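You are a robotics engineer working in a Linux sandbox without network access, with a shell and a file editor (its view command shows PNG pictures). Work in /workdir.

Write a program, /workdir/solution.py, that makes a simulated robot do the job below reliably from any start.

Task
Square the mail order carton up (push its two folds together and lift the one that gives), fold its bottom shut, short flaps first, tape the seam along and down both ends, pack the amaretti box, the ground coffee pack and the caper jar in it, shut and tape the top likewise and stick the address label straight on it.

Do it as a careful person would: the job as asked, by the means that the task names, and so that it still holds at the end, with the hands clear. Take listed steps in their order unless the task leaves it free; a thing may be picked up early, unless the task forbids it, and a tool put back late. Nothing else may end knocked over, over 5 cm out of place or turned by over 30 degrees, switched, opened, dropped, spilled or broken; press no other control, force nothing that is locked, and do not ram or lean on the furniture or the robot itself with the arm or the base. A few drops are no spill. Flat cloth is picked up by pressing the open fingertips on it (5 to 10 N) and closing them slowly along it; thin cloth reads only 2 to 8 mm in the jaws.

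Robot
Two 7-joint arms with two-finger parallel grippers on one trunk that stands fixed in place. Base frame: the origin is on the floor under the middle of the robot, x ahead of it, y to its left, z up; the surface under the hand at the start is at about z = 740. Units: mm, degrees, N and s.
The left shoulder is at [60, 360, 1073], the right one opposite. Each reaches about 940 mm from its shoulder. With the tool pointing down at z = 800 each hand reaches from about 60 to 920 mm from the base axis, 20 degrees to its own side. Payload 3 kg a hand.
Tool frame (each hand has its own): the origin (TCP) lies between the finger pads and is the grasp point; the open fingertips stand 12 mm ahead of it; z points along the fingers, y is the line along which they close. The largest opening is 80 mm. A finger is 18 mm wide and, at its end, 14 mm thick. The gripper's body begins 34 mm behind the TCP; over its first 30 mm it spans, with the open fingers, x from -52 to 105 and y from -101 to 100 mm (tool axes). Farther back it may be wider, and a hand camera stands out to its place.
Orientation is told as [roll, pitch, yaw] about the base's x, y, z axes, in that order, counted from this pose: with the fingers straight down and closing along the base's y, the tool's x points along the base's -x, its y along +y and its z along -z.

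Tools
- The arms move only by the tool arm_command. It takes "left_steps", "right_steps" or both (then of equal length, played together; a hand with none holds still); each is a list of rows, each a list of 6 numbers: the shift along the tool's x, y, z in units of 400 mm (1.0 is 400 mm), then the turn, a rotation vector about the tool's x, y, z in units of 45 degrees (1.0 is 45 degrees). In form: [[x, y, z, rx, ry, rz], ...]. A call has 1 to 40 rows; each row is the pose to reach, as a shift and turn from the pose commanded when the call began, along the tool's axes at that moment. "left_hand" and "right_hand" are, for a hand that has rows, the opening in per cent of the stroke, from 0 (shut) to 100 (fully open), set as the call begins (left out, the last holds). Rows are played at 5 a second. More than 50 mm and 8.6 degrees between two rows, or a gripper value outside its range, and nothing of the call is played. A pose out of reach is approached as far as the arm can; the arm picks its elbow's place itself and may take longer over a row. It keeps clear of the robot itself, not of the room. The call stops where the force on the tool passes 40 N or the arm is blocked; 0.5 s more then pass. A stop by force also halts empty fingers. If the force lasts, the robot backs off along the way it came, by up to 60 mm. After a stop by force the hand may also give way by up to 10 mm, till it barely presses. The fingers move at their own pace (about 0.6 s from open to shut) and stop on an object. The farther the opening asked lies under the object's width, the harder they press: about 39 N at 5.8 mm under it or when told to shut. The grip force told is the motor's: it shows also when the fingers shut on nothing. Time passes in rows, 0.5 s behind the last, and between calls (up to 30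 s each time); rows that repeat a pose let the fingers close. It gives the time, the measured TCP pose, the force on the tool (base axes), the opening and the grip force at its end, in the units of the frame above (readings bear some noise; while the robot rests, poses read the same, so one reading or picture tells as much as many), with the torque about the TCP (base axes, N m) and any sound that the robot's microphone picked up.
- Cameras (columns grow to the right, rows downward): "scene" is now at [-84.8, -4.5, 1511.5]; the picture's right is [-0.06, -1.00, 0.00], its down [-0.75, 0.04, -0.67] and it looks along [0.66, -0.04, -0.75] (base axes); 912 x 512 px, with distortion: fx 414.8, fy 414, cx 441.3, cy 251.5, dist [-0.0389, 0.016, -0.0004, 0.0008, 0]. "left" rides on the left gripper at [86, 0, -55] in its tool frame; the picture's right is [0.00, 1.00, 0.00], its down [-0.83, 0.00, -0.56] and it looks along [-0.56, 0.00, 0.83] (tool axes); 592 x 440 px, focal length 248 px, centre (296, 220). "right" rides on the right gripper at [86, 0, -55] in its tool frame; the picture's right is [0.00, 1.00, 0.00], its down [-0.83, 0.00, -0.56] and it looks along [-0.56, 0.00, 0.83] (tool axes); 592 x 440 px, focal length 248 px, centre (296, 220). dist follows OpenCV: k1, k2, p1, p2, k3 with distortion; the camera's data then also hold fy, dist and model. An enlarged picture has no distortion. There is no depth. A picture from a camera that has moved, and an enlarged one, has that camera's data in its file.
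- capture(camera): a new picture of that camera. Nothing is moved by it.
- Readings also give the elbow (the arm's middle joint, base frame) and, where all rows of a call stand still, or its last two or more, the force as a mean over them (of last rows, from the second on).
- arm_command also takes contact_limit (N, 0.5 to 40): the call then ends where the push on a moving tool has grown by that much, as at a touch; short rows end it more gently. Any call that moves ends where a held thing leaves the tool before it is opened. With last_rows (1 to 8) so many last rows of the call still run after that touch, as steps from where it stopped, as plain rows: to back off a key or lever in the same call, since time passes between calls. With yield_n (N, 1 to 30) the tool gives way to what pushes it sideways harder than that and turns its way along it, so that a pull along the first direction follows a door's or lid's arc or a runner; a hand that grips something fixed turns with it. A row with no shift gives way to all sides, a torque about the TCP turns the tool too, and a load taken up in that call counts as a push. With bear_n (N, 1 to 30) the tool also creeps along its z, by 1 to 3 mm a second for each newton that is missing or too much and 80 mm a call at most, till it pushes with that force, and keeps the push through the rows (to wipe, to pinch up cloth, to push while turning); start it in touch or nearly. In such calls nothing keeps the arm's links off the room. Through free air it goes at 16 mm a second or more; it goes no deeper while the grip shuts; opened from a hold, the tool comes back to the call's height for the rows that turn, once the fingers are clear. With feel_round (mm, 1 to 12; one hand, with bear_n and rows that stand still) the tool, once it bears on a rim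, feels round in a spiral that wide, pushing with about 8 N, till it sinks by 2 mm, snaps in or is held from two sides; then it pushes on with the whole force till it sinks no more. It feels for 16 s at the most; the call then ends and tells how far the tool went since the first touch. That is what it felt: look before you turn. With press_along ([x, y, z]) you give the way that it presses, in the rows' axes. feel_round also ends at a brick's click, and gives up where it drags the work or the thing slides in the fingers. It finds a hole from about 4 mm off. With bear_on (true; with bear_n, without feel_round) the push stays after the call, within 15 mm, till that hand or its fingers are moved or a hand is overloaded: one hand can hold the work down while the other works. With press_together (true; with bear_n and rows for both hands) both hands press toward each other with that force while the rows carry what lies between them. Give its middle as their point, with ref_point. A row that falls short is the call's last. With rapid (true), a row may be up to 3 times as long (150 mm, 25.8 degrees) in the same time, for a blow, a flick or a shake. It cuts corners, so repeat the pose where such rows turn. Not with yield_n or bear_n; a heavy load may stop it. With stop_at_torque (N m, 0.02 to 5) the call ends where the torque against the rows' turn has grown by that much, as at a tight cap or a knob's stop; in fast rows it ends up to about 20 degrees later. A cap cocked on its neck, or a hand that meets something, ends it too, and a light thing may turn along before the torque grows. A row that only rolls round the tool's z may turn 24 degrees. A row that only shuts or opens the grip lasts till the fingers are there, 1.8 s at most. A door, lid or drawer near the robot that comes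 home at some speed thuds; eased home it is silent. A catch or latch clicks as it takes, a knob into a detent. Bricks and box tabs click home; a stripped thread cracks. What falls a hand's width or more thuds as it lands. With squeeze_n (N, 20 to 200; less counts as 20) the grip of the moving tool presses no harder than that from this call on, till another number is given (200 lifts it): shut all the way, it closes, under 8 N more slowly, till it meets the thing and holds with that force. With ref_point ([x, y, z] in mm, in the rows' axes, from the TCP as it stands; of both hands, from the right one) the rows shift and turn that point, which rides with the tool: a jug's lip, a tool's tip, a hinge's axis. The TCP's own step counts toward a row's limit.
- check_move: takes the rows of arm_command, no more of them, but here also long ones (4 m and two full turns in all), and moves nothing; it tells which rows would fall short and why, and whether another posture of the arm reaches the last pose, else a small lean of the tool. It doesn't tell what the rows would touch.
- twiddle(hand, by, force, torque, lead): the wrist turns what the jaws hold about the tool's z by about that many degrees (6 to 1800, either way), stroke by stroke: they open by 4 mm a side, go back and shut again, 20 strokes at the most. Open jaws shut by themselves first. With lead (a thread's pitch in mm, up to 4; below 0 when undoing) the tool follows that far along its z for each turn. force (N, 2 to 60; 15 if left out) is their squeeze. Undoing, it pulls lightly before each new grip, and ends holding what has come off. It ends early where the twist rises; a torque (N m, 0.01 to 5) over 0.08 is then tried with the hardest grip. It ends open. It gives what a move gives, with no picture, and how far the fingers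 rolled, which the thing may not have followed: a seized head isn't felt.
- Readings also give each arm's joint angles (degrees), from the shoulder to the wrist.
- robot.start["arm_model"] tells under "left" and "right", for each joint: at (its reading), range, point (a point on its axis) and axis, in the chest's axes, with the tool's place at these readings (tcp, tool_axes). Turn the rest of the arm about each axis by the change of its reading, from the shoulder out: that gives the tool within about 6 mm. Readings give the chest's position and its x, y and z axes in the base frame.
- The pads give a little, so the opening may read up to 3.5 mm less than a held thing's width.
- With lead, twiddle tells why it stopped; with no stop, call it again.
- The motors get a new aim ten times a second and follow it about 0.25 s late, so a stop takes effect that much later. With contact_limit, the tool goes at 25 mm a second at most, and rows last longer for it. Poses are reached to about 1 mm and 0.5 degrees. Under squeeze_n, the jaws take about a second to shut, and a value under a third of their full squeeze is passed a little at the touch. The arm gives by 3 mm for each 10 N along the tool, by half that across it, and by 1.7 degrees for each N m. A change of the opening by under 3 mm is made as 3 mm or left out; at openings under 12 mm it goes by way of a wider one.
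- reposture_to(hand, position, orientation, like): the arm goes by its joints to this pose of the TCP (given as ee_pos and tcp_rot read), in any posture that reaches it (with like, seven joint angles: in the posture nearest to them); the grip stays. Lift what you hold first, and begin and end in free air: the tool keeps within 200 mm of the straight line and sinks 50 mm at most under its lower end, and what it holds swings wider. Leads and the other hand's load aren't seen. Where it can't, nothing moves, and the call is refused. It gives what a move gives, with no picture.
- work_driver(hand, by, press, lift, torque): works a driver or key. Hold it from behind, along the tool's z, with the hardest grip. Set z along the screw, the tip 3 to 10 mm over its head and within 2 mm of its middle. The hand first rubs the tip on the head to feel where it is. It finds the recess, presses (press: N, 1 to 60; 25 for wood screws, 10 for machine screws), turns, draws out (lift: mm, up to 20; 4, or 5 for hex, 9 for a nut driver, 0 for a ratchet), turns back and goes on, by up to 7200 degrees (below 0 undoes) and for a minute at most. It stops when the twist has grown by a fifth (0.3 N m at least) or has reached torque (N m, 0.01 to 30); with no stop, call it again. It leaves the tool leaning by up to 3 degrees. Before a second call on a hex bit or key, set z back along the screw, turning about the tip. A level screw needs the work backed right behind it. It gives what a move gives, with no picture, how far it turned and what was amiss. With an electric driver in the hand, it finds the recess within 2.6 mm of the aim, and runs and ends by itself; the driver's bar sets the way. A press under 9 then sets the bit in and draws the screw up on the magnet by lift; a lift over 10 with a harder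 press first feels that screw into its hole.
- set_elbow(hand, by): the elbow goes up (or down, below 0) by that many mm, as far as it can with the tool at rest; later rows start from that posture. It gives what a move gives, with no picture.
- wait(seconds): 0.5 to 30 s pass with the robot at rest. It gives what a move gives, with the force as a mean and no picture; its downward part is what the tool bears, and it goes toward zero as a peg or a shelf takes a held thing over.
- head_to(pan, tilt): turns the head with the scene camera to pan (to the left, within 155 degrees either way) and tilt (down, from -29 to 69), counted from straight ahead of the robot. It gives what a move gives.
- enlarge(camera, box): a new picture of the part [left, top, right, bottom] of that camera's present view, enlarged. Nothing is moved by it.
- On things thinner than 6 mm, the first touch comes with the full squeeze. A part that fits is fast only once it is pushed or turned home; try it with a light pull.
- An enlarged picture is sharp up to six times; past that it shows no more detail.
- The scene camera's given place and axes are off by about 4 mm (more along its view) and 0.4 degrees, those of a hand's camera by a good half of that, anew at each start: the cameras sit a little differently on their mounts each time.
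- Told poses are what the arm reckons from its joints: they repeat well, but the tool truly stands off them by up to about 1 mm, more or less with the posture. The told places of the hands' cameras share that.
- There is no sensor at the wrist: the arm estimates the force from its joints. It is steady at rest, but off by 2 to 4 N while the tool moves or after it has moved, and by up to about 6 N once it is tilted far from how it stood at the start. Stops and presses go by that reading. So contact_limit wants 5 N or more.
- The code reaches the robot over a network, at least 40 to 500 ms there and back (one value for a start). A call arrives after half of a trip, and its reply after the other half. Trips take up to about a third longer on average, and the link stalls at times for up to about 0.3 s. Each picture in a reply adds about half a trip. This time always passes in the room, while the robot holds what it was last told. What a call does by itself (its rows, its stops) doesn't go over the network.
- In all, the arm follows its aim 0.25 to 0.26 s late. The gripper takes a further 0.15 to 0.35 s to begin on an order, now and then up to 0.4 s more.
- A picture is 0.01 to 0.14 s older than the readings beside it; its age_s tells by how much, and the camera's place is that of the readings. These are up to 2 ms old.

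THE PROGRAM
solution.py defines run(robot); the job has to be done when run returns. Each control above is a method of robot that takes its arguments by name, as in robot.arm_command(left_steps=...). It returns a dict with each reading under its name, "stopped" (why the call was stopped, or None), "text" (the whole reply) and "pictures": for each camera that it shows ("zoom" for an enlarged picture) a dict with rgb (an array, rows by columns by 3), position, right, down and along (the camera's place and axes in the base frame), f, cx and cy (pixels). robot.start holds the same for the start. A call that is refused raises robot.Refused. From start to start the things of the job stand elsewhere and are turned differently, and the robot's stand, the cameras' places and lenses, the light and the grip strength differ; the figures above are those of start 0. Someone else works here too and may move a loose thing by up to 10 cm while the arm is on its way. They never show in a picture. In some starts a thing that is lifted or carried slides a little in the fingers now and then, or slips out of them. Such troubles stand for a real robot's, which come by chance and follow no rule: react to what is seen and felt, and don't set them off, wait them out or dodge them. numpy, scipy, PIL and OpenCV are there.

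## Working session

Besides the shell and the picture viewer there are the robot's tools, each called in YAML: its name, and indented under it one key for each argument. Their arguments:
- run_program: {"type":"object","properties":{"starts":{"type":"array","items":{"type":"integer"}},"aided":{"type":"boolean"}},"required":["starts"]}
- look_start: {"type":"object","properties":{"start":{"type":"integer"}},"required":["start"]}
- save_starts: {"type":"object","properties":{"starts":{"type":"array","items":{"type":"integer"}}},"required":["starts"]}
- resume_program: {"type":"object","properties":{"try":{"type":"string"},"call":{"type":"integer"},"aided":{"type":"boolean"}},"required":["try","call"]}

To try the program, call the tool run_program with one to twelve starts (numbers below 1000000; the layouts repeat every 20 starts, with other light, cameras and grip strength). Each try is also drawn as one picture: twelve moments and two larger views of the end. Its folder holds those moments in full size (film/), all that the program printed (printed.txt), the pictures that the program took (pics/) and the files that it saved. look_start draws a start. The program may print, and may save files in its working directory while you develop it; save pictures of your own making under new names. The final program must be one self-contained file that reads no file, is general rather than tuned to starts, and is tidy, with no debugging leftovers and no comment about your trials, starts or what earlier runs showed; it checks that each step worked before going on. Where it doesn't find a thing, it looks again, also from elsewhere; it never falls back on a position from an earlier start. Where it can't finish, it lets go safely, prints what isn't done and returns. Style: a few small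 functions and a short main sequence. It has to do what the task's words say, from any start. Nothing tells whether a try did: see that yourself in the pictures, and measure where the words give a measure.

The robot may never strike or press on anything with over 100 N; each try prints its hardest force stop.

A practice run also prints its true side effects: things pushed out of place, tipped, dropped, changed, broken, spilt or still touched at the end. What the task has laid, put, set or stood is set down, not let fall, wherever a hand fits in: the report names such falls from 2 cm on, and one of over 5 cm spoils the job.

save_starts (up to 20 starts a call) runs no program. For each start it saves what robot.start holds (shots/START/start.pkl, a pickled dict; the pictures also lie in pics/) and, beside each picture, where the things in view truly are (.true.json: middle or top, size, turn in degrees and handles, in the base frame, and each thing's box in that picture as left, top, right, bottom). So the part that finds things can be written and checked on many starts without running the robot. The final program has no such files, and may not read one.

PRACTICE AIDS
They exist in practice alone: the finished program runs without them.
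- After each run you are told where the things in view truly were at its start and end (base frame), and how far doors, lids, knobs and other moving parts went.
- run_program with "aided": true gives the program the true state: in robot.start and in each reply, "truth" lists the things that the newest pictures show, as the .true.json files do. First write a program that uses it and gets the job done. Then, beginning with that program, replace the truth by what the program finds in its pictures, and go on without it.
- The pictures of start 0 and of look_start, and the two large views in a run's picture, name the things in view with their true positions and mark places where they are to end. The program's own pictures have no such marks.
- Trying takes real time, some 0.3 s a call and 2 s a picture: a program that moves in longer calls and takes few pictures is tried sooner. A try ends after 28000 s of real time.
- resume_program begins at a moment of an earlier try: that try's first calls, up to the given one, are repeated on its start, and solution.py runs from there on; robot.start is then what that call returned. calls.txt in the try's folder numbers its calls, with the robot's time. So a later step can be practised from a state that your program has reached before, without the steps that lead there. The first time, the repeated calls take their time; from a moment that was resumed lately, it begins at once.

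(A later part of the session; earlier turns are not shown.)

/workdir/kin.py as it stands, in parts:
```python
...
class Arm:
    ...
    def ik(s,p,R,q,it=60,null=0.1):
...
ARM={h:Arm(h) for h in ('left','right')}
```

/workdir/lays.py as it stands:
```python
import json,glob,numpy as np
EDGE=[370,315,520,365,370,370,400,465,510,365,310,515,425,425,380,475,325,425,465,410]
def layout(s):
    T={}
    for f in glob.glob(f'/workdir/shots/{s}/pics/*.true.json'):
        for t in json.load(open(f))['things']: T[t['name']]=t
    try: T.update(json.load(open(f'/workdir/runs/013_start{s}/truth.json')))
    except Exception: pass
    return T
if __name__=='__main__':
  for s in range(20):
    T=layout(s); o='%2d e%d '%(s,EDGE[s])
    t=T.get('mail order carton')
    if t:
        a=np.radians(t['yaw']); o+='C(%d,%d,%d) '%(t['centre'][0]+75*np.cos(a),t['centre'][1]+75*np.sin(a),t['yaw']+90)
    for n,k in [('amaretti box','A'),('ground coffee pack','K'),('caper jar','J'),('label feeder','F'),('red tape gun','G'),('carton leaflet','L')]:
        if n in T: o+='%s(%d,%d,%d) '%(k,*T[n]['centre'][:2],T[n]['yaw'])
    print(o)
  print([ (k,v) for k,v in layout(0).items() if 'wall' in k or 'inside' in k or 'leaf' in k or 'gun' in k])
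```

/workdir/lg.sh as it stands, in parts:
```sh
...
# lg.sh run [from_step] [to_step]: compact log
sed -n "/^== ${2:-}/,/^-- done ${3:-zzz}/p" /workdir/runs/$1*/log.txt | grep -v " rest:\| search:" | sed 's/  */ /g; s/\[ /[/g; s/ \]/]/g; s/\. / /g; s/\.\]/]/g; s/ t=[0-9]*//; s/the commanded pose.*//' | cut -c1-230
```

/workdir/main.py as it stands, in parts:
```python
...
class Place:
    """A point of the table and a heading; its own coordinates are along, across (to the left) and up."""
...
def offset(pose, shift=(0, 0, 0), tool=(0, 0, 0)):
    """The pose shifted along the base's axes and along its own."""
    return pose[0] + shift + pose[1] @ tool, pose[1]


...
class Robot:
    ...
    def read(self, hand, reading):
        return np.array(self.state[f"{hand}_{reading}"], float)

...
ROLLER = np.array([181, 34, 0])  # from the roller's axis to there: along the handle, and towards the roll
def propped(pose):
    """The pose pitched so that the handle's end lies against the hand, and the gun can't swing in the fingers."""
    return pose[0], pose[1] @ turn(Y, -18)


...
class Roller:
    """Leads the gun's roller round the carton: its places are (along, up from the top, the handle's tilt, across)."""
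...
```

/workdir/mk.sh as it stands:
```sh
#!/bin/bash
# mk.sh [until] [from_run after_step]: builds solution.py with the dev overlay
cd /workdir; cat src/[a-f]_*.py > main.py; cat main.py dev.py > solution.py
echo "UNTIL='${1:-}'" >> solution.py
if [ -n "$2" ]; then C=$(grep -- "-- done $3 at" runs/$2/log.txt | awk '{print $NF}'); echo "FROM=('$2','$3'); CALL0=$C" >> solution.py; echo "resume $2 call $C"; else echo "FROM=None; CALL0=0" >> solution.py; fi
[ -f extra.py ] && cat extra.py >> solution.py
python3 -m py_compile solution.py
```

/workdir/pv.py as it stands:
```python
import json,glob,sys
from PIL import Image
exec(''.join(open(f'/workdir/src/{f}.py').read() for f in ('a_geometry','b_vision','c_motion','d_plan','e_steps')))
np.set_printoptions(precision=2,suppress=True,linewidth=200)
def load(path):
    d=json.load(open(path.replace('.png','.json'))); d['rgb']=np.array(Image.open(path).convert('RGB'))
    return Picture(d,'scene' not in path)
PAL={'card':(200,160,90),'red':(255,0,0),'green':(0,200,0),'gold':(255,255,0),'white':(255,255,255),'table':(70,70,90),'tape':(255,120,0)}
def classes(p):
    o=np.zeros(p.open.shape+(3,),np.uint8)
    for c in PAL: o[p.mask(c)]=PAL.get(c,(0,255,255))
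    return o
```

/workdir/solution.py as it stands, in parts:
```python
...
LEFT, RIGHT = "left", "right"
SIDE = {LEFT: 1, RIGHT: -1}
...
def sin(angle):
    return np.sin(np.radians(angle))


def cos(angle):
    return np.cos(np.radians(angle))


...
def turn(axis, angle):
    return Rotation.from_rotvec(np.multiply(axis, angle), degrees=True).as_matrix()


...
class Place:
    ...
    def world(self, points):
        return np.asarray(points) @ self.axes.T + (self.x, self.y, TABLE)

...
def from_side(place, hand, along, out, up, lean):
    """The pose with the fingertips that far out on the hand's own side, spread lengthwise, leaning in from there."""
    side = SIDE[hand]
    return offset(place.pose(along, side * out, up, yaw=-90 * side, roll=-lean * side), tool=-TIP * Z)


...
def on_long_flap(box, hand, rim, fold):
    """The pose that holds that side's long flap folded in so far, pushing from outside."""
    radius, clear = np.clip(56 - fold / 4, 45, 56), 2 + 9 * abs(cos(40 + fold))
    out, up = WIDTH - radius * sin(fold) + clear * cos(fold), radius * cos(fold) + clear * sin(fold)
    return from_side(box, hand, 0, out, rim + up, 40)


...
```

```bash
cd /workdir; cat tl.sh; for s in 15 16 13; do echo "--- $s"; awk '/^== tape_bottom/{f=1} f&&/run_tape:11(1[1-9])/{g=1} g{print} g&&/is_taped|rest:/{exit}' runs/070_start$s/log.txt | sed 's/  */ /g; s/\[ /[/g; s/ \]/]/g; s/ t=[0-9]*//' | grep -v " l p" | paste - - | cut -c1-210 | head -40; done
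```

```text
#!/bin/bash
# tl.sh run step: compact tape log (push, opening)
sed -n "/^== $2/,/^-- done $2/p" /workdir/runs/$1*/log.txt | python3 -c "
import sys,re
o='';last=None;line=''
for l in sys.stdin:
    m=re.search(r' o(\d+\.\d) g',l)
    if m and ' r p' in l: o=m.group(1)
    m=re.match(r'\s+push (\S+) at \((.*)\) \[(.*)\]',l)
    if m:
        f=[float(v) for v in m.group(3).split()]
        if m.group(2)!=last: line+='\n (%s):'%m.group(2); last=m.group(2)
        line+=' %s@%.1f'%(m.group(1),f[2] if last.startswith('103') else f[0])+('' if float(o)<22.25 else '(o%s)'%o[1:])
    elif 'TROUBLE' in l or 'saw carton' in l or 'shows tape' in l or 'stopped' in l: line+='\n'+l.strip()[:200]; last=None
print(line)"
--- 15
[189] run_tape:1112 r p[360.5 -187.7 1080.5] r[68 50 -16] F[-4.3 -2.3 -4.6] T[-5 8 -40] o22.0 g26 e1379 	[190] run_tape:1112 r p[322.6 -195.6 1063.3] r[75 38 -11] F[-5.2 -2. -2.8] T[-2 4 -62] o22.0 g26 e1363 
[191] _pu:1429 r p[320. -196.6 1064.1] r[76 38 -11] F[-5.1 -2.2 -4.8] T[6 7 -64] o22.0 g25 e1317 	 push 2.9 at (-122, -9, 50) [-17.8 0. 0.5]
[192] _pu:1429 r p[320.4 -195.6 1064.4] r[76 38 -11] F[-5.8 -2.2 -4.8] T[21 10 -59] o22.0 g26 e1317 	 push 3.2 at (-122, -9, 50) [-16.3 0. 0.5]
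[193] _pu:1429 r p[321.6 -195.6 1064.5] r[76 38 -11] F[-6.1 -2. -5.] T[10 -17 -66] o22.0 g25 e1318 	 push 2.5 at (-122, -9, 50) [-14.8 0. 0.5]
[194] _pu:1429 r p[323.2 -194.6 1064.] r[76 38 -11] F[-6.4 -1.8 -3.9] T[0 -25 -68] o22.0 g26 e1320 	 push 2.4 at (-122, -9, 50) [-13.3 0. 0.5]
[195] _pu:1429 r p[324.9 -195.1 1064.1] r[76 38 -11] F[-6.6 -1.7 -3.5] T[-12 -8 -72] o22.0 g26 e1321 	 push 3.2 at (-122, -9, 50) [-11.8 0. 0.5]
[196] _pu:1429 r p[326.1 -194.6 1063.8] r[76 38 -11] F[-6.1 -1.9 -3.8] T[5 13 -47] o22.0 g25 e1322 	 push 3.6 at (-122, -9, 50) [-10.3 0. 0.5]
[197] _pu:1429 r p[327.9 -194. 1064.2] r[76 38 -11] F[-5.9 -1.2 -4.4] T[-5 0 -62] o22.0 g26 e1323 	 push 3.0 at (-122, -9, 50) [-8.8 0. 0.5]
[198] _pu:1429 r p[328.9 -194. 1063.9] r[76 38 -11] F[-5.9 -1.2 -4.3] T[-18 -18 -69] o22.0 g25 e1324 	 push 2.5 at (-122, -9, 50) [-7.3 0. 0.5]
[199] _pu:1429 r p[330.7 -193.3 1064.4] r[76 38 -11] F[-6.3 -1.2 -4.6] T[-17 -5 -54] o22.0 g26 e1324 	 push 3.1 at (-122, -9, 50) [-5.8 0. 0.5]
[200] _pu:1429 r p[332.2 -193.2 1064.2] r[76 38 -11] F[-6. -1. -3.5] T[-15 -18 -39] o22.0 g26 e1325 	 push 2.5 at (-122, -9, 50) [-4.3 0. 0.5]
[201] _pu:1429 r p[333.6 -192.3 1064.2] r[76 38 -11] F[-6.1 -2.9 -2.6] T[-20 -22 -57] o22.0 g25 e1327 	 push 2.6 at (-122, -9, 50) [-2.8 0. 0.5]
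[202] _pu:1429 r p[335. -192.6 1063.8] r[76 38 -11] F[-7.4 -3.6 -2.9] T[-16 4 -62] o22.0 g25 e1328 	 push 4.2 at (-122, -9, 50) [-1.3 0. 0.5]
[203] _pu:1429 r p[336.2 -192. 1064.6] r[75 38 -11] F[-8.3 -3.9 -3.5] T[-19 27 -47] o22.0 g25 e1329 	 push 5.5 at (-122, -9, 50) [0.2 0. 0.5]
[204] _pu:1429 r p[337.4 -192.1 1063.7] r[75 38 -11] F[-8.7 -4.1 -3.9] T[-13 40 -32] o22.0 g25 e1330 	 push 6.1 at (-122, -9, 50) [1.7 0. 0.5]
[205] _pu:1429 r p[338.3 -191.8 1064.] r[75 39 -12] F[-9.3 -3.6 -3.1] T[-14 24 -74] o22.0 g26 e1330 	 push 5.8 at (-122, -9, 50) [3.2 0. 0.5]
[206] _pu:1429 r p[340.5 -191.2 1064.3] r[75 39 -11] F[-8.6 -3.1 -2.2] T[-20 34 -59] o22.4 g25 e1332 	 push 5.8 at (-122, -9, 50) [4.7 0. 0.5]
[207] _pu:1429 r p[341.2 -191.1 1056.3] r[75 38 -12] F[-8. -3.7 -3.7] T[-12 55 -39] o22.4 g25 e1335 	 push 6.2 at (-122, -17, 50) [6.2 0. 0.5]
[208] _pu:1429 r p[343.5 -190.6 1047.9] r[75 39 -11] F[-7.9 -2. -4.4] T[-18 36 -36] o22.8 g25 e1339 	 push 5.4 at (-122, -25, 50) [7.7 0. 0.5]
[209] _pu:1429 r p[345. -190.7 1039.9] r[75 39 -12] F[-10.1 -2.9 -3.4] T[-13 55 -59] o22.8 g26 e1343 	 push 7.2 at (-122, -33, 50) [9.2 0. 0.5]
[210] _pu:1429 r p[345.3 -190.4 1032.1] r[75 39 -11] F[-7.9 -2.9 -6.1] T[22 51 -26] o22.8 g25 e1348 	 push 5.7 at (-122, -41, 50) [10. 0. 0.5]
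[211] _pu:1429 r p[346.4 -190.3 1024.1] r[75 38 -12] F[-8.1 -2.4 -4.6] T[-4 59 -46] o23.2 g25 e1351 	 push 6.3 at (-122, -49, 50) [11.5 0. 0.5]
[212] run_tape:1114 r p[403.8 -178.1 1059.9] r[59 59 -24] F[-12.6 -5. 5.3] T[-7 45 -34] o23.9 g26 e1364 	[213] run_tape:1115 r p[385.6 -181.5 1057.7] r[59 58 -24] F[-5.1 -1. -3.8] T[19 -19 -37] o22.0 g26 e1356 
[214] run_tape:1116 r p[375.9 -252. 1077.5] r[59 58 -24] F[-4.8 -3.8 -5.1] T[22 2 -39] o22.0 g26 e1366 	[216] run_tape:1118 r p[376.7 -402.5 1136.9] r[59 58 -24] F[-4.1 -2.4 -5.3] T[-4 -9 -45] o22.0 g26 e1393 
--- 16
[164] run_tape:1112 r p[343.5 -219.6 1079.7] r[68 50 -14] F[-1.9 -2.9 -5.3] T[18 60 -15] o22.0 g23 e1375 	[165] run_tape:1112 r p[305.7 -230. 1061.4] r[75 38 -9] F[-2.5 -4.1 -4.4] T[20 55 -20] o22.0 g23 e1367 
[166] _pu:1429 r p[301.9 -231. 1062.3] r[75 38 -9] F[-0.6 -2.2 -5.1] T[10 60 7] o22.0 g23 e1362 	 push 2.5 at (-122, -9, 50) [-22.2 0. 0.6]
[167] _pu:1429 r p[304. -230. 1063.] r[75 38 -9] F[-1.1 -1.9 -5.] T[27 48 3] o22.0 g23 e1362 	 push 2.2 at (-122, -9, 50) [-20.7 0. 0.6]
[168] _pu:1429 r p[304.8 -229.9 1063.1] r[75 38 -9] F[-1.4 -2. -5.] T[25 46 -15] o22.0 g22 e1363 	 push 2.3 at (-122, -9, 50) [-19.2 0. 0.6]
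[169] _pu:1429 r p[306.5 -229.1 1063.2] r[75 38 -9] F[-1.6 -1.7 -6.1] T[25 50 -12] o22.0 g23 e1365 	 push 2.5 at (-122, -9, 50) [-17.7 0. 0.6]
[170] _pu:1429 r p[307.8 -229.3 1063.3] r[75 38 -9] F[-1.5 -1.3 -4.9] T[19 46 -16] o22.0 g23 e1365 	 push 2.3 at (-122, -9, 50) [-16.2 0. 0.6]
[171] _pu:1429 r p[309.6 -228.2 1062.9] r[75 38 -9] F[-0.5 -1.6 -5.3] T[5 39 5] o22.0 g22 e1367 	 push 1.7 at (-122, -9, 50) [-14.7 0. 0.6]
[172] _pu:1429 r p[310.4 -228.5 1063.3] r[75 38 -9] F[-0.7 -1.9 -5.] T[14 62 -8] o22.0 g22 e1366 	 push 2.6 at (-122, -9, 50) [-13.2 0. 0.6]
[173] _pu:1429 r p[312.8 -227.5 1063.2] r[75 38 -9] F[-1.3 -2.1 -6.] T[41 67 -16] o22.0 g23 e1368 	 push 2.8 at (-122, -9, 50) [-11.7 0. 0.6]
[174] _pu:1429 r p[314.1 -226.8 1062.7] r[75 38 -9] F[-1.6 -1.6 -5.3] T[18 46 -9] o22.0 g22 e1368 	 push 2.4 at (-122, -9, 50) [-10.2 0. 0.6]
[175] _pu:1429 r p[315.9 -226.8 1063.5] r[75 38 -9] F[-2.9 -1.4 -5.1] T[15 55 -32] o22.0 g23 e1370 	 push 3.3 at (-122, -9, 50) [-8.7 0. 0.6]
[176] _pu:1429 r p[316.5 -226.8 1062.7] r[75 38 -9] F[-2.5 -1.4 -4.7] T[9 50 -31] o22.0 g22 e1370 	 push 3.0 at (-122, -9, 50) [-7.2 0. 0.6]
[177] _pu:1429 r p[317.7 -226.1 1063.3] r[75 38 -9] F[-4.3 -2.5 -4.8] T[12 56 -27] o22.0 g22 e1371 	 push 4.2 at (-122, -9, 50) [-5.7 0. 0.6]
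[178] _pu:1429 r p[318.9 -225.8 1062.8] r[75 38 -9] F[-6. -3.4 -3.8] T[-2 85 -27] o22.0 g23 e1372 	 push 6.2 at (-122, -9, 50) [-4.2 0. 0.6]
[179] _pu:1429 r p[320.3 -225.3 1062.7] r[75 38 -9] F[-5.7 -3.5 -5.2] T[7 79 -19] o22.2 g22 e1371 	 push 5.8 at (-122, -9, 50) [-3.1 0. 0.6]
[180] _pu:1429 r p[321.6 -225.4 1062.4] r[75 38 -9] F[-5.7 -3. -5.] T[-5 73 -8] o22.2 g23 e1373 	 push 5.7 at (-122, -9, 50) [-1.7 0. 0.6]
[181] _pu:1429 r p[323.1 -224.8 1062.7] r[75 38 -9] F[-5.5 -3.2 -4.5] T[6 99 -26] o22.5 g23 e1373 	 push 6.4 at (-122, -9, 50) [-0.2 0. 0.6]
[182] _pu:1429 r p[323.8 -224.9 1054.9] r[75 38 -9] F[-4.7 -2.1 -4.9] T[13 89 -2] o22.5 g23 e1377 	 push 5.5 at (-122, -17, 50) [0.8 0. 0.6]
[183] _pu:1429 r p[325. -224.6 1047.1] r[75 38 -9] F[-3.9 -2.1 -3.5] T[-1 81 8] o22.8 g23 e1381 	 push 4.9 at (-122, -25, 50) [2.3 0. 0.6]
[184] _pu:1429 r p[326.5 -223.9 1039.2] r[75 38 -9] F[-3.2 -2.2 -4.] T[13 105 -7] o23.0 g23 e1384 	 push 5.3 at (-122, -33, 50) [3.8 0. 0.6]
[185] _pu:1429 r p[328.6 -224.2 1030.6] r[75 38 -9] F[-4.4 -2.5 -5.8] T[21 91 -15] o23.2 g23 e1388 	 push 5.4 at (-122, -41, 50) [5.3 0. 0.6]
[186] _pu:1429 r p[329.9 -223.2 1022.8] r[75 38 -9] F[-5.1 -1.4 -4.9] T[11 92 1] o23.5 g22 e1390 	 push 5.7 at (-122, -49, 50) [6.8 0. 0.6]
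[187] run_tape:1114 r p[386. -209.2 1058.9] r[58 58 -22] F[-10.4 -4.7 4.6] T[14 95 -9] o24.2 g23 e1396 	[188] run_tape:1115 r p[368.7 -213.7 1056.1] r[59 58 -21] F[-1.7 -1.6 -5.6] T[33 42 -9] o22.5 g23 e1393 
[189] run_tape:1116 r p[358.7 -284.4 1076.4] r[59 58 -22] F[-1.6 -0.5 -4.8] T[20 39 -13] o22.2 g22 e1394 	[191] run_tape:1118 r p[357.4 -433.8 1136.7] r[59 58 -22] F[-1.3 -1.4 -4.9] T[10 56 -13] o22.0 g23 e1400
--- 13
[170] run_tape:1112 r p[344.6 -221. 1081.4] r[68 50 -13] F[5.2 -2.6 -5.2] T[-10 -15 106] o22.0 g38 e1382 	[171] run_tape:1112 r p[307.5 -230.7 1063.8] r[75 38 -8] F[5.1 -2.5 -4.8] T[-14 18 116] o22.0 g38 e1364 
[172] _pu:1429 r p[303.9 -232. 1063.9] r[75 38 -8] F[4.8 -2.7 -5.3] T[-4 14 119] o22.0 g38 e1363 	 push -1.4 at (-122, -9, 50) [-19.6 0. 1.5]
[173] _pu:1429 r p[305.5 -231.1 1064.3] r[75 38 -8] F[3.9 -2.2 -5.3] T[-2 6 113] o22.0 g38 e1363 	 push -1.4 at (-122, -9, 50) [-18.1 0. 1.5]
[174] _pu:1429 r p[306.6 -231.4 1064.8] r[75 38 -8] F[3.1 -1.8 -5.1] T[-4 6 109] o22.0 g37 e1363 	 push -1.0 at (-122, -9, 50) [-16.6 0. 1.5]
[175] _pu:1429 r p[308.7 -230.6 1064.5] r[75 38 -8] F[3.6 -1.8 -5.3] T[-5 8 119] o22.0 g38 e1366 	 push -1.2 at (-122, -9, 50) [-15.1 0. 1.5]
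[176] _pu:1429 r p[309.9 -229.6 1064.5] r[75 38 -8] F[3.8 -2.5 -5.7] T[6 10 115] o22.0 g38 e1367 	 push -1.2 at (-122, -9, 50) [-13.6 0. 1.5]
[177] _pu:1429 r p[311.7 -230.1 1063.9] r[75 38 -8] F[3.4 -2.4 -4.8] T[-3 0 114] o22.0 g38 e1368 	 push -1.3 at (-122, -9, 50) [-12.1 0. 1.5]
[178] _pu:1429 r p[313. -228.9 1064.4] r[75 38 -8] F[4.4 -3.7 -4.3] T[-8 -3 129] o22.0 g38 e1367 	 push -1.7 at (-122, -9, 50) [-10.6 0. 1.5]
[179] _pu:1429 r p[314.1 -229. 1064.6] r[75 38 -8] F[4. -3.9 -5.1] T[1 -2 119] o22.0 g38 e1369 	 push -1.5 at (-122, -9, 50) [-9.1 0. 1.5]
[180] _pu:1429 r p[315.7 -228. 1063.7] r[75 38 -8] F[2. -4.2 -5.4] T[-8 30 112] o22.0 g38 e1370 	 push 0.7 at (-122, -9, 50) [-7.6 0. 1.5]
[181] _pu:1429 r p[316.5 -228.1 1064.1] r[75 38 -9] F[1.1 -3.3 -6.6] T[-10 53 109] o22.0 g38 e1371 	 push 1.8 at (-122, -9, 50) [-6.1 0. 1.5]
[182] _pu:1429 r p[317.8 -228.1 1064.4] r[75 39 -9] F[0. -4.4 -5.4] T[-19 69 111] o22.0 g37 e1371 	 push 3.1 at (-122, -9, 50) [-4.6 0. 1.5]
[183] _pu:1429 r p[318.8 -227.6 1064.7] r[75 39 -9] F[-0.4 -4.7 -5.5] T[-22 69 107] o22.1 g37 e1372 	 push 3.3 at (-122, -9, 50) [-3.8 0. 1.5]
[184] _pu:1429 r p[318.8 -227.6 1064.7] r[75 39 -9] F[-0.2 -4.8 -5.5] T[-22 67 106] o22.1 g37 e1372 	 push 3.2 at (-122, -9, 50) [-3.2 0. 1.5]
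[185] _pu:1429 r p[319.6 -227.4 1056.6] r[75 39 -9] F[0.2 -2.4 -4.5] T[-27 62 110] o22.1 g38 e1376 	 push 2.6 at (-122, -17, 50) [-2.5 0. 1.5]
[186] _pu:1429 r p[320.7 -226.9 1049.] r[75 39 -9] F[0. -2.9 -5.1] T[-16 69 99] o22.1 g37 e1378 	 push 2.9 at (-122, -25, 50) [-1.3 0. 1.5]
[187] _pu:1429 r p[321.6 -226.9 1040.5] r[75 39 -9] F[-0.9 -4.2 -4.3] T[-18 73 83] o22.1 g37 e1382 	 push 3.6 at (-122, -33, 50) [-0.4 0. 1.5]
[188] _pu:1429 r p[322. -226.5 1032.1] r[75 39 -9] F[0.5 -5.2 -4.8] T[-22 75 107] o22.2 g37 e1386 	 push 3.2 at (-122, -41, 50) [0.1 0. 1.5]
[189] _pu:1429 r p[323. -226.3 1024.3] r[75 39 -9] F[-2.5 -3.7 -3.8] T[-38 85 89] o22.2 g38 e1388 	 push 4.9 at (-122, -49, 50) [0.8 0. 1.5]
[190] run_tape:1114 r p[379.1 -211.8 1059.6] r[58 59 -22] F[-7.4 -6.6 1.9] T[-19 80 75] o22.2 g38 e1396 	[191] run_tape:1115 r p[361.3 -216.6 1058.] r[59 58 -21] F[5.3 -0.5 -6.3] T[-2 -1 108] o22.1 g37 e1393 
[192] run_tape:1116 r p[351. -286.2 1078.] r[59 58 -21] F[4.8 -1.7 -5.9] T[11 13 99] o22.1 g38 e1391 	[194] run_tape:1118 r p[351.5 -436.2 1138.1] r[59 58 -21] F[4.1 -2.4 -4.5] T[7 1 93] o22.1 g38 e1395 
```

```bash
cd /workdir; python3 - <<'EOF'
from PIL import Image
fs=['070_start15/p228_right.png','070_start15/p434_right.png','070_start16/p203_right.png','070_start16/p413_right.png']
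o=Image.new('RGB',(4*330,300))
for i,f in enumerate(fs): o.paste(Image.open('runs/'+f).crop((186,90,406,290)).resize((330,300),Image.LANCZOS),(330*i,0))
o.save('v/m.png')
EOF
```

```text
(no output)
```

View /workdir/v/m.png

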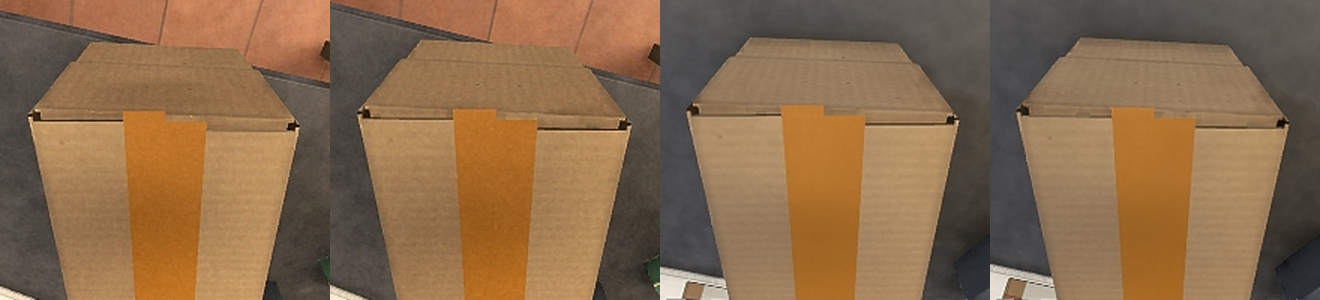

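```bash
cd /workdir; cat kin.py; sed -n 1,40p chk3.py | cut -c1-220; python3 tplan.py | cut -c1-95
```

```text
import pickle,numpy as np
from scipy.spatial.transform import Rotation as Rot
AM=pickle.load(open('/workdir/shots/0/start.pkl','rb'))['arm_model']
CH=np.array([0,0,1072.8])
def rod(a,t):
    K=np.array([[0,-a[2],a[1]],[a[2],0,-a[0]],[-a[1],a[0],0]]); return np.eye(3)+np.sin(t)*K+(1-np.cos(t))*K@K
class Arm:
    def __init__(s,h):
        m=AM[h]; s.at=np.array(m['at']); s.rg=np.array(m['range']); s.pt=np.array(m['point'])+CH
        s.ax=np.array(m['axis']); s.ax/=np.linalg.norm(s.ax,axis=1)[:,None]; s.tcp=np.array(m['tcp'])+CH; s.R=np.array(m['tool_axes']).T
    def fk(s,q):
        R=np.eye(3); t=np.zeros(3); P=[];A=[]
        for i in range(7):
            p=R@s.pt[i]+t; a=R@s.ax[i]; P.append(p); A.append(a)
            M=rod(a,np.radians(q[i]-s.at[i])); R=M@R; t=M@(t-p)+p
        return R@s.tcp+t,R@s.R,np.array(P),np.array(A)
    def ik(s,p,R,q,it=60,null=0.1):
        q=np.array(q,float); mid=s.rg.mean(1); hw=(s.rg[:,1]-s.rg[:,0])/2
        for k in range(it):
            p1,R1,P,A=s.fk(q); e=np.r_[(p-p1)/300,Rot.from_matrix(R@R1.T).as_rotvec()]
            J=np.r_[np.cross(A,p1-P).T/300,A.T]; Ji=J.T@np.linalg.inv(J@J.T+1e-3*np.eye(6))
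            u=(q-mid)/hw; g=-null*u**5*(k<it-8)
            d=Ji@e+(np.eye(7)-Ji@J)@g; d*=min(1,.3/(np.abs(d).max()+1e-9))
            q=np.clip(q+np.degrees(d),s.rg[:,0]+1,s.rg[:,1]-1)
        p1,R1,P,A=s.fk(q)
        return q,np.linalg.norm(p-p1)+3*np.degrees(Rot.from_matrix(R@R1.T).magnitude()),P
    def margin(s,q): return np.minimum(q-s.rg[:,0],s.rg[:,1]-q).min()
    def track(s,poses,q=None,show=True):
        from lib0 import lerp,angle
        q=s.at if q is None else q; a=s.fk(q)[:2]; worst=(0,999)
        for b in poses:
            b=(np.array(b[0],float),b[1]); n=int(max(1,np.linalg.norm(b[0]-a[0])/40,angle(a[1],b[1])/8)); m=999;E=0
            for k in range(1,n+1):
                q,e,P=s.ik(*lerp(a,b,k/n),q,14); m=min(m,s.margin(q)); E=max(E,e)
            if show: print('  p',b[0].round(),'q',q.round(),'err %.0f margin %.0f'%(E,m),'elbow',P[3].round(),'wrist',P[4].round())
            a=b
        return q
ARM={h:Arm(h) for h in ('left','right')}
import json,re,glob,sys,collections
d=json.load(open(glob.glob('runs/%s*/chk.json'%sys.argv[1])[0])); R=collections.defaultdict(dict)
for k,v in d.items():
    n,a,b,c=k.split(); o=R[int(a),int(b)].setdefault(int(c),[])
    if not v.startswith('every'):
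        m=re.search(r'(\w+) hand would fall short: row (\d+).*?\(row \d+: (.*?); short by (\d+)',v)
        o.append('%s.%s%s%s%s'%(n.replace('ape',''),m[1][0],m[2],'S' if 'stretch' in m[3] else 'J' if 'joint' in m[3] else 'C',m[4]) if m else n+v[:50])
for k,r in R.items(): print(k,' | '.join('%d: %s'%(y,' '.join(o) or 'ok') for y,o in r.items()))
0 spot [ 555 -170] flat (572,-210,33)->(540,-225,95) 24 25 reach 176 18  a r54 s0->(580,250,0)z
1 spot [ 485 -225] flat (551,-433,113)->(555,-300,60) 31 27 reach 7 -50  cR r47 s0->(400,220,0)
2 spot [ 620 -115] flat (672,-243,71)->(630,-210,90) 38 38 reach 98 -31  a r13 s0->(760,310,0)z
3 spot [ 550 -170] flat (560,-202,113)->(560,-202,113) 27 57 reach 212 22  a r14 s36->(460,220,
4 spot [ 530 -170] flat (610,-268,109)->(510,-225,95) 7 15 reach 199 36  a r34 s0->(460,160,0)z
5 spot [ 555 -170] flat (562,-160,60)->(525,-105,100) 22 20 reach 271 117  g r63 s0->(430,190,-
6 spot [ 555 -170] flat (596,-286,73)->(540,-210,105) 27 83 reach 208 29  a r118 s0->(550,100,0
7 spot [ 565 -160] flat (624,-275,75)->(570,-285,85) 30 31 reach 87 -47  a r59 s0->(550,160,0)z
8 spot [ 615 -115] flat (663,-272,95)->(615,-210,90) 93 64 reach 110 -20  a r55 s0->(790,310,0)
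9 spot [ 555 -170] flat (560,-210,90)->(560,-210,90) 98 32 reach 155 16  a r85 s0->(460,100,0)z
10 spot [ 520 -175] flat (498,-106,96)->(525,-90,110) 9 15 reach 303 127  a r67 s0->(400,280,0)
11 spot [ 615 -120] flat (732,-413,64)->(630,-210,100) 25 139 reach 126 -31  a r41 s0->(670,160
12 spot [ 555 -170] flat (715,-290,81)->(525,-195,110) 16 21 reach 239 50  a r109 s0->(670,190,
13 spot [ 555 -170] flat (726,-211,85)->(525,-210,105) 14 33 reach 219 39  g r18 s0->(520,310,0
14 spot [ 520 -175] flat (612,-246,98)->(540,-255,90) 31 25 reach 143 -5  a r27 s0->(700,250,0)
15 spot [ 580 -145] flat (635,-303,79)->(585,-255,90) 34 43 reach 108 -33  c r21 s0->(670,310,0
16 spot [ 520 -185] flat (535,-258,86)->(535,-258,86) 42 35 reach 133 -5  c r33 s0->(580,310,0)
17 spot [ 520 -215] flat (589,-297,109)->(510,-255,100) 25 8 reach 189 12  a r16 s35->(760,250,
18 spot [ 565 -160] flat (610,-284,88)->(570,-255,90) 25 48 reach 120 -23  a r89 s0->(550,130,0
19 spot [ 555 -170] flat (554,-284,77)->(540,-285,90) 47 30 reach 123 -29  g r57 s0->(670,190,0
```

```bash
cd /workdir; cat > /tmp/k.py <<'EOF'
exec(open('pv.py').read())
from kin import ARM
A=ARM['right']; print(A.rg.tolist())
def pose(box,rim,al,up,t):
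    r=Roller(None,box,rim); return propped(offset(r.pose(al,up,t),tool=ROLLER))
def track(box,rim,places,q):
    out=[]
    for pl in places:
        q,e,P=A.ik(*pose(box,rim,*pl),q,30); out.append((q,e))
    return out
import re
q0=np.array([-10,20,0,110,60,60,0.])
for sp in [(555,-170,14),(555,-170,22),(555,-170,30),(520,-185,18),(520,-185,30),(520,-185,38),(580,-145,10),(580,-145,20),(615,-120,4),(615,-120,10)]:
    box=Place(*sp); o='%s'%(sp,)
    far=track(box,187,[(100,90,30),(150,10,10),(145,-48,0),(116,-48,0),(116,0,0),(103,20,10)],q0)
    o+=' far q4 %s e%.0f'%(min(f[0][3] for f in far[2:]).round(),max(f[1] for f in far[2:]))
    mid=track(box,187,[(a,9,10) for a in range(100,-130,-30)],far[-1][0])
    for t in (50,60,70,80):
        nr=track(box,187,[(-136,-4,15),(-136,-7,30),(-136,-10,t),(-141,-9,t),(-120,-9,t),(-116,-49,t)],mid[-1][0])
        o+=' | %d: q4 %.0f e%.0f'%(t,max(f[0][3] for f in nr),max(f[1] for f in nr))
    print(o, nr[3][0].round())
EOF
python3 /tmp/k.py
```

```text
[[-164.0, 164.0], [-99.0, 99.0], [-164.0, 164.0], [6.0, 174.0], [-164.0, 164.0], [-33.0, 179.0], [-209.0, 119.0]]
(555, -170, 14) far q4 79.0 e0 | 50: q4 173 e7 | 60: q4 173 e60 | 70: q4 173 e95 | 80: q4 173 e105 [-30. -29.  -2. 173.  64.  98. -56.]
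(555, -170, 22) far q4 71.0 e0 | 50: q4 164 e0 | 60: q4 168 e0 | 70: q4 171 e0 | 80: q4 171 e0 [-18. -15. -18. 171.  51.  98. -60.]
(555, -170, 30) far q4 63.0 e0 | 50: q4 154 e0 | 60: q4 158 e0 | 70: q4 159 e0 | 80: q4 160 e0 [-15.  -5. -20. 160.  44. 104. -62.]
(520, -185, 18) far q4 87.0 e0 | 50: q4 173 e0 | 60: q4 173 e39 | 70: q4 173 e66 | 80: q4 173 e72 [-34. -25. -11. 173.  47. 101. -59.]
(520, -185, 30) far q4 77.0 e0 | 50: q4 158 e0 | 60: q4 161 e0 | 70: q4 163 e0 | 80: q4 163 e0 [-18.  -7. -24. 163.  37. 105. -64.]
(520, -185, 38) far q4 70.0 e0 | 50: q4 148 e0 | 60: q4 150 e0 | 70: q4 151 e0 | 80: q4 151 e0 [-18.   2. -21. 151.  33. 110. -67.]
(580, -145, 10) far q4 75.0 e0 | 50: q4 173 e19 | 60: q4 173 e93 | 70: q4 173 e159 | 80: q4 173 e178 [-14. -40.   0. 173.  83.  91. -49.]
(580, -145, 20) far q4 62.0 e0 | 50: q4 164 e0 | 60: q4 169 e0 | 70: q4 172 e0 | 80: q4 172 e0 [-13. -15. -13. 172.  62.  95. -59.]
(615, -120, 4) far q4 68.0 e0 | 50: q4 172 e0 | 60: q4 173 e54 | 70: q4 173 e115 | 80: q4 173 e143 [ 19. -32.  -9. 173. 109.  72. -56.]
(615, -120, 10) far q4 59.0 e0 | 50: q4 168 e0 | 60: q4 173 e11 | 70: q4 173 e59 | 80: q4 173 e75 [ -0. -23.  -3. 173.  92.  84. -56.]
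```

```bash
cd /workdir; cat tclear.py | cut -c1-240; ls runs/061_start0 | head; python3 chk3.py 061 2>/dev/null | cut -c1-260 | head -24
```

```text
from main import *
from scipy.spatial import cKDTree
def bx(x,y,h): return block(*(np.linspace(a,b,int((b-a)/4)+2) for a,b in (x,y,(-h[1],-h[0]))))
def hand(op):
    p=[bx((-20,20),(-101,101),(34,105)),bx((-54,-32),(-16,16),(46,83)),np.array([(x,y,-h) for t in np.linspace(0,1,8) for y in (-13,0,13) for x,h in ((95+15*t,49+21*t),(95-19*t,49+14*t))]),bx((30,82),(-13,13),(72,93)),bx((-9,9),(-op/2-14,op
    c=bx((-44,44),(-44,44),(108,200)); p.append(c[np.hypot(c[:,0],c[:,1])<=44])
    return np.concatenate(p)
box=Place(0,0); top=114
def W(pose,op): return hand(op)@pose[1].T+pose[0]
for pitch in (30,):
  R=np.concatenate([W(box.pose(a,-36,top+30,yaw=90,pitch=-pitch),16) for a in (-40,-56)]); T=cKDTree(R)
  for (a,s,psi,lean) in [(40,-31,0,35),(45,-15,-10,50),(45,-15,0,50),(45,-15,-15,45),(48,-15,-15,50),(48,-12,-10,45),(45,-15,0,55),(45,-18,-10,55)]:
    f=box.moved(a,s,psi); d=[]
    for up in (2,25,50):
        L=W(from_side(f,LEFT,0,up-2,top+up,lean),0); d.append(T.query(L)[0].min())
        if up==2:
            l=box.local(L[L[:,2]>0]); cam=box.local(hand(0)[hand(0)[:,0]>70]@from_side(f,LEFT,0,0,top+up,lean)[1].T+from_side(f,LEFT,0,0,top+up,lean)[0])
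            o=np.maximum(np.c_[abs(cam[:,0])-114,abs(cam[:,1])-78,cam[:,2]-top],0); cc=np.linalg.norm(o,axis=1).min()
    print(pitch,a,s,psi,lean,np.round(d),'camera-carton %.0f'%cc)
calls.txt
chk.json
film
film.png
log.txt
pics
printed.txt
solution.py
(5, 550) -110: t187.r11J15 | -150: t187.r11J22 t112.r11J24 | -190: t187.r11J19 t112.r11J22 | -230: ok
(5, 580) -110: ok | -150: ok | -190: ok | -230: pack.l1S9
(5, 620) -110: ok | -150: ok | -190: pack.l1S12 | -230: pack.l1S44
(10, 490) -110: t187.r10J24 t112.r10J34 | -150: t187.r10J25 t112.r10J36 | -190: t187.r10J18 t112.r10J30 | -230: t187.r11C5 t112.r11C28
(10, 520) -110: t187.r11J31 t112.r10J6 | -150: t187.r11J29 t112.r10J8 | -190: t187.r11J12 t112.r11J16 | -230: ok
(10, 550) -110: ok | -150: ok | -190: ok | -230: pack.l3S11
(10, 580) -110: ok | -150: ok | -190: ok | -230: pack.l3S152
(10, 620) -110: ok | -150: ok | -190: pack.l1S7 | -230: pack.l1S38
(15, 490) -110: t187.r10J8 t112.r10J17 | -150: t187.r11J21 t112.r10J8 | -190: t187.r12C15 t112.r11C14 | -230: ok
(15, 520) -110: t187.r11J11 t112.r11J12 | -150: ok | -190: ok | -230: ok
(15, 550) -110: ok | -150: ok | -190: ok | -230: pack.l3S16
(15, 580) -110: ok | -150: ok | -190: ok | -230: pack.l3S110
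(15, 620) -110: short.r1S21 | -150: short.r1S16 | -190: short.r1S13 t187.r2S12 pack.l3S120 | -230: short.l2C17 t187.r2S43 t112.r2S17 pack.l1S33
(20, 490) -110: t187.r11J5 t112.r11J8 | -150: ok | -190: ok | -230: short.l2C17
(20, 520) -110: ok | -150: ok | -190: ok | -230: short.l2C32
(20, 550) -110: ok | -150: ok | -190: ok | -230: short.l2C45 pack.l3S16
(25, 490) -110: ok | -150: ok | -190: short.l2C17 turn.l2J25 | -230: short.l2C67 turn.l2J36
(25, 520) -110: ok | -150: ok | -190: short.l2C32 | -230: short.l2C79 turn.l2J23
(25, 550) -110: ok | -150: short.l2C10 | -190: short.l2C47 | -230: short.l2C87 turn.l6J39 pack.l3S20
```

```bash
cd /workdir; sed -n '/^FROM=/,$p' runs/061_start0/solution.py | cut -c1-330; python3 -c "
import json;d=json.load(open('runs/061_start0/chk.json'));print(len(d),set(k.split()[0] for k in d));print([v for k,v in d.items() if k.startswith('short 25 550 -190') or k.startswith('turn 25 490 -190')])"; tail -2 runs/061_start0/printed.txt
```

```text
FROM=None; CALL0=0
def run(controls):
    import re
    robot = Robot(controls); robot.rest(LEFT, RIGHT)
    def chk(paths):
        kw = {}
        for h, poses in paths.items():
            p0, a0 = robot.aim[h]
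            kw[h + '_steps'] = [np.r_[(p - p0) @ a0 / 400, rotvec(a0.T @ a) / 45].tolist() for p, a in poses]
        try: return controls.check_move(**kw)['text'].split('clock:')[0]
        except Exception as e: return 'REFUSED ' + str(e)
    def stages(box):
        S = {}
        S['short'] = {h: [from_side(box, h, -SIDE[h] * (e + 54), o, z, 18) for e, z, o in [(135, 313, 120), (135, 293, 3), (130, 225, 3), (70, 214, 3), (92, 146, 3), (130, 150, 3), (62, 96, 3)]] for h in SIDE}
        for rim in (187, 112):
            def gun(along, up, tilt, across=0):
                return propped(offset(box.pose(along, across, rim + 2 + up, yaw=-90, roll=90, pitch=-tilt), tool=(181, 34, 0)))
            hold, hold2 = box.pose(-70, 0, rim + 11), from_side(box, LEFT, 30, 52, rim + 1, 40)
            up = box.pose(-70, 170, rim + 100)
            S['tape%d' % rim] = {RIGHT: [gun(*p) for p in [(100,90,30,-250),(150,10,10,-150),(145,-45,0),(119,-45,0),(110,10,10),(70,10,10),(70,10,10),(-80,10,12),(-80,10,12),(-135,-14,35),(-120,-23,46),(-120,-50,44),(-122,-50,24),(-150,-30,24,-70)]],
                                 LEFT: [box.pose(-70, 0, rim + 130)] + [hold] * 5 + [up, up] + [hold2] * 6}
        o = Place(0, 0)
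        def Q(h, g, hs, axes, a):
            t = box.axes @ turn(Y, a)
            return box.world((0, 0, hs[0] * cos(a) + hs[1] * sin(a) + 12)) + t @ (g[0], SIDE[h] * 92, g[1]), t @ axes
        S['turn'] = {h: [from_side(box, h, -68, 170, 290, 40)] + [Q(h, (-68, 75), (94.7, 114), from_side(o, h, 0, 0, 0, 82)[1], a) for a in (0, 45, 90)]
                     + [Q(h, (-15.5, 68), (114, 94.7), turn(Y, -90) @ from_side(o, h, 0, 0, 0, 78)[1] @ turn(Z, 180), a) for a in (0, 45, 90)] for h in SIDE}
        S['pack'] = {LEFT: [box.pose(52, 15, 230), box.pose(60, 15, 77), box.pose(3, -41, 230, -90), box.pose(3, -41, 69, -90), box.pose(-40, 15, 230, -179), box.pose(-57, 15, 77, -179), box.pose(0, 76, 263, -179)]}
        S['label'] = {RIGHT: [box.pose(-60, -60, 320, yaw=90), Place(725, 44, -10).pose(-55, 0, 77, yaw=90, pitch=-55)] + [box.pose(a, -36, 114 + u, yaw=90, pitch=-30) for a, u in ((10, 140), (-40, 30), (-85, 55))]}
        return S
    out = {}
    for yaw in (5, 10, 15, 20, 25):
        for x in (490, 520, 550, 580, 620):
            if (yaw < 10 and x < 550) or (yaw > 15 and x > 550): continue
            for y in (-110, -150, -190, -230):
                for n, paths in stages(Place(x, y, yaw)).items(): out['%s %d %d %d' % (n, yaw, x, y)] = chk(paths)
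    _json.dump(out, open('chk.json', 'w'))
456 {'pack', 'tape187', 'turn', 'label', 'short', 'tape112'}
['left hand would fall short: row 2, 6, 7 (row 2: joint 5 at its end (1 is at the shoulder); short by 25.0 mm and 7.0 degrees; another posture of the arm reaches the last pose)', 'left hand would fall short: row 2, 3 (row 2: the arm would meet the other arm; short by 47.0 mm and 0.0 degrees; another posture of the arm reaches the last pose)']
```

```bash
cd /workdir; for r in $(ls -d runs/0[67]*); do g=$(grep -m1 "using_gun\|run_tape" $r/log.txt 2>/dev/null | grep -o " g[0-9]*" | head -1); [ -n "$g" ] && echo -n "${r##*start}:$g  "; done; echo; ./tl.sh 070_start16 tape_bottom | head -11 | cut -c1-200 | tr '\n' ' '; echo;  ./tl.sh 070_start15 tape_bottom | head -11 | cut -c1-200 | tr '\n' ' '; grep -h "^\[[0-9]*\] make_room\|stand_carton_up:" runs/070_start{7,11}/log.txt | grep -o " g[0-9]* " | sort | uniq -c
```

```text
0: g39  0: g39  2: g32  3: g25  3: g26  3: g25  4: g32  5: g34  6: g45  10: g42  8: g35  9: g30  12: g29  13: g38  14: g24  15: g26  16: g22  17: g43  
 saw carton (556.2 -167.2 14.0) [87.3 99.6 90.7]  match 0.96  (116, -48, 0): -1.3@15.5 -1.1@14.0 -1.2@12.5 -1.5@11.0 -1.1@9.5 -1.0@8.0 0.2@6.5 0.9@5.0 1.9@3.5 2.0@2.0 2.4@0.5  (116, -40, 0): 2.2@-0.8  (116, -31, 0): 2.6@-2.3(o2.5)  (116, -22, 0): 2.5@-3.4(o2.5)  (116, -13, 0): 2.8@-4.7(o2.5)  (103, 10, 10): -4.4@10.5 -4.0@9.0 -3.5@7.5 -3.7@6.0 -3.3@4.5 -2.2@3.0 0.4@1.5 2.9@0.7 3.1@0.7 3.1@0.7 3.0@0.7  (97, 10, 10): 2.7@-4.7  (91, 10, 10): 1.4@-4.7  (85, 10, 10): 2.3@-4.7 
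 saw carton (571.8 -144.2 11.4) [88.8 90.3 44.7]  match 0.93  (116, -48, 0): -0.8@15.5 -0.6@14.0 -0.7@12.5 0.1@11.0 0.7@9.5 2.3@8.0 2.9@6.5 3.2@5.2 4.2@4.1  (116, -40, 0): 2.4@3.6  (116, -31, 0): 3.5@2.1  (116, -22, 0): 2.5@1.2(o2.4)  (116, -13, 0): 2.5@-0.3(o2.4)  (103, 10, 10): -5.6@10.5 -5.3@9.0 -4.4@7.5 -3.3@6.0 -3.2@4.5 -3.1@3.0 -1.0@1.5 2.9@0.5 3.3@0.5 3.3@0.5 3.1@0.5  (97, 10, 10): 3.0@-0.3  (91, 10, 10): 3.4@-0.3  (85, 10, 10): 3.7@-0.3       4  g0 
      3  g29 
```

```bash
cd /workdir; sed -n '/^def run(controls):/,$p' runs/061_start0/solution.py | awk '/^def run\(controls\):/{n++} n==3' > extra.py; python3 - <<'EOF'
s=open('extra.py').read()
a=s.index("    def stages(box):"); 
s=s[:a]+'''    def stages(box):
        S = {}
        for name, m in (('shortN', -1), ('shortM', 1)):
            S[name] = {h: [from_side(box, h, m * SIDE[h] * (e + 54), o, z, 18) for e, z, o in [(130, 313, 120), (130, 288, 3), (130, 225, 3), (70, 214, 3), (92, 146, 3), (90, 293, 3), (130, 213, 3), (130, 150, 3), (62, 96, 3)]] for h in SIDE}
        for rim in (187, 112):
            def gun(along, up, tilt, across=0):
                return propped(offset(box.pose(along, across, rim + 2 + up, yaw=-90, roll=90, pitch=-tilt), tool=(181, 34, 0)))
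            hold, hold2 = box.pose(-70, 0, rim + 11), from_side(box, LEFT, 30, 52, rim + 1, 40)
            up = box.pose(-70, 170, rim + 100)
            S['tape%d' % rim] = {RIGHT: [gun(*p) for p in [(100,90,30,-250),(150,10,10,-150),(145,-48,0),(116,-48,0),(110,10,10),(70,10,10),(70,10,10),(-80,10,12),(-136,-4,15),(-136,-10,45),(-141,-10,72),(-120,-49,72),(-122,-50,42),(-128,-50,27),(-150,-30,27,-70)]],
                                 LEFT: [box.pose(-70, 0, rim + 130)] + [hold] * 5 + [up, up] + [hold2] * 7}
            S['long%d' % rim] = {h: [from_side(box, h, 0, 190, rim + 110, 40)] + [on_long_flap(box, h, rim, f) for f in (-70 * (rim < 150), 45, 92)] for h in SIDE}
        o = Place(0, 0)
        def Q(h, g, hs, axes, a):
            t = box.axes @ turn(Y, a)
            return box.world((0, 0, hs[0] * cos(a) + hs[1] * sin(a) + 12)) + t @ (g[0], SIDE[h] * 92, g[1]), t @ axes
        S['turn'] = {h: [from_side(box, h, -68, 170, 290, 40)] + [Q(h, (-68, 75), (94.7, 114), from_side(o, h, 0, 0, 0, 82)[1], a) for a in (0, 45, 90)]
                     + [Q(h, (-15.5, 68), (114, 94.7), turn(Y, -90) @ from_side(o, h, 0, 0, 0, 78)[1] @ turn(Z, 180), a) for a in (0, 45, 90)] for h in SIDE}
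        S['pack'] = {LEFT: [box.pose(52, 15, 230), box.pose(60, 15, 77), box.pose(3, -41, 230, -90), box.pose(3, -41, 69, -90), box.pose(-40, 15, 230, -179), box.pose(-57, 15, 77, -179), box.pose(0, 76, 263, -179)]}
        S['label'] = {RIGHT: [box.pose(-60, -60, 320, yaw=90), Place(725, 44, -10).pose(-55, 0, 77, yaw=90, pitch=-55)] + [box.pose(a, -36, 114 + u, yaw=90, pitch=-30) for a, u in ((10, 140), (-40, 30), (-56, 30))] + [box.pose(110, 0, 337, 170)]}
        return S
    out = {}
    for x, yaws, ys in ((490, (20, 26, 32), (-140, -170, -200, -230)), (520, (20, 26, 32), (-110, -140, -170, -200)), (550, (20, 26, 32), (-110, -140, -170, -200)), (580, (14, 20, 26), (-110, -140, -170)), (610, (10, 16, 22), (-80, -110, -140))):
        for yaw in yaws:
            for y in ys:
                for n, paths in stages(Place(x, y, yaw)).items(): out['%s %d %d %d' % (n, x, yaw, y)] = chk(paths)
    _json.dump(out, open('chk.json', 'w'))
'''
open('extra.py','w').write(s)
EOF
head -5 extra.py; ./mk.sh
```

```text
def run(controls):
    import re
    robot = Robot(controls); robot.rest(LEFT, RIGHT)
    def chk(paths):
        kw = {}
```

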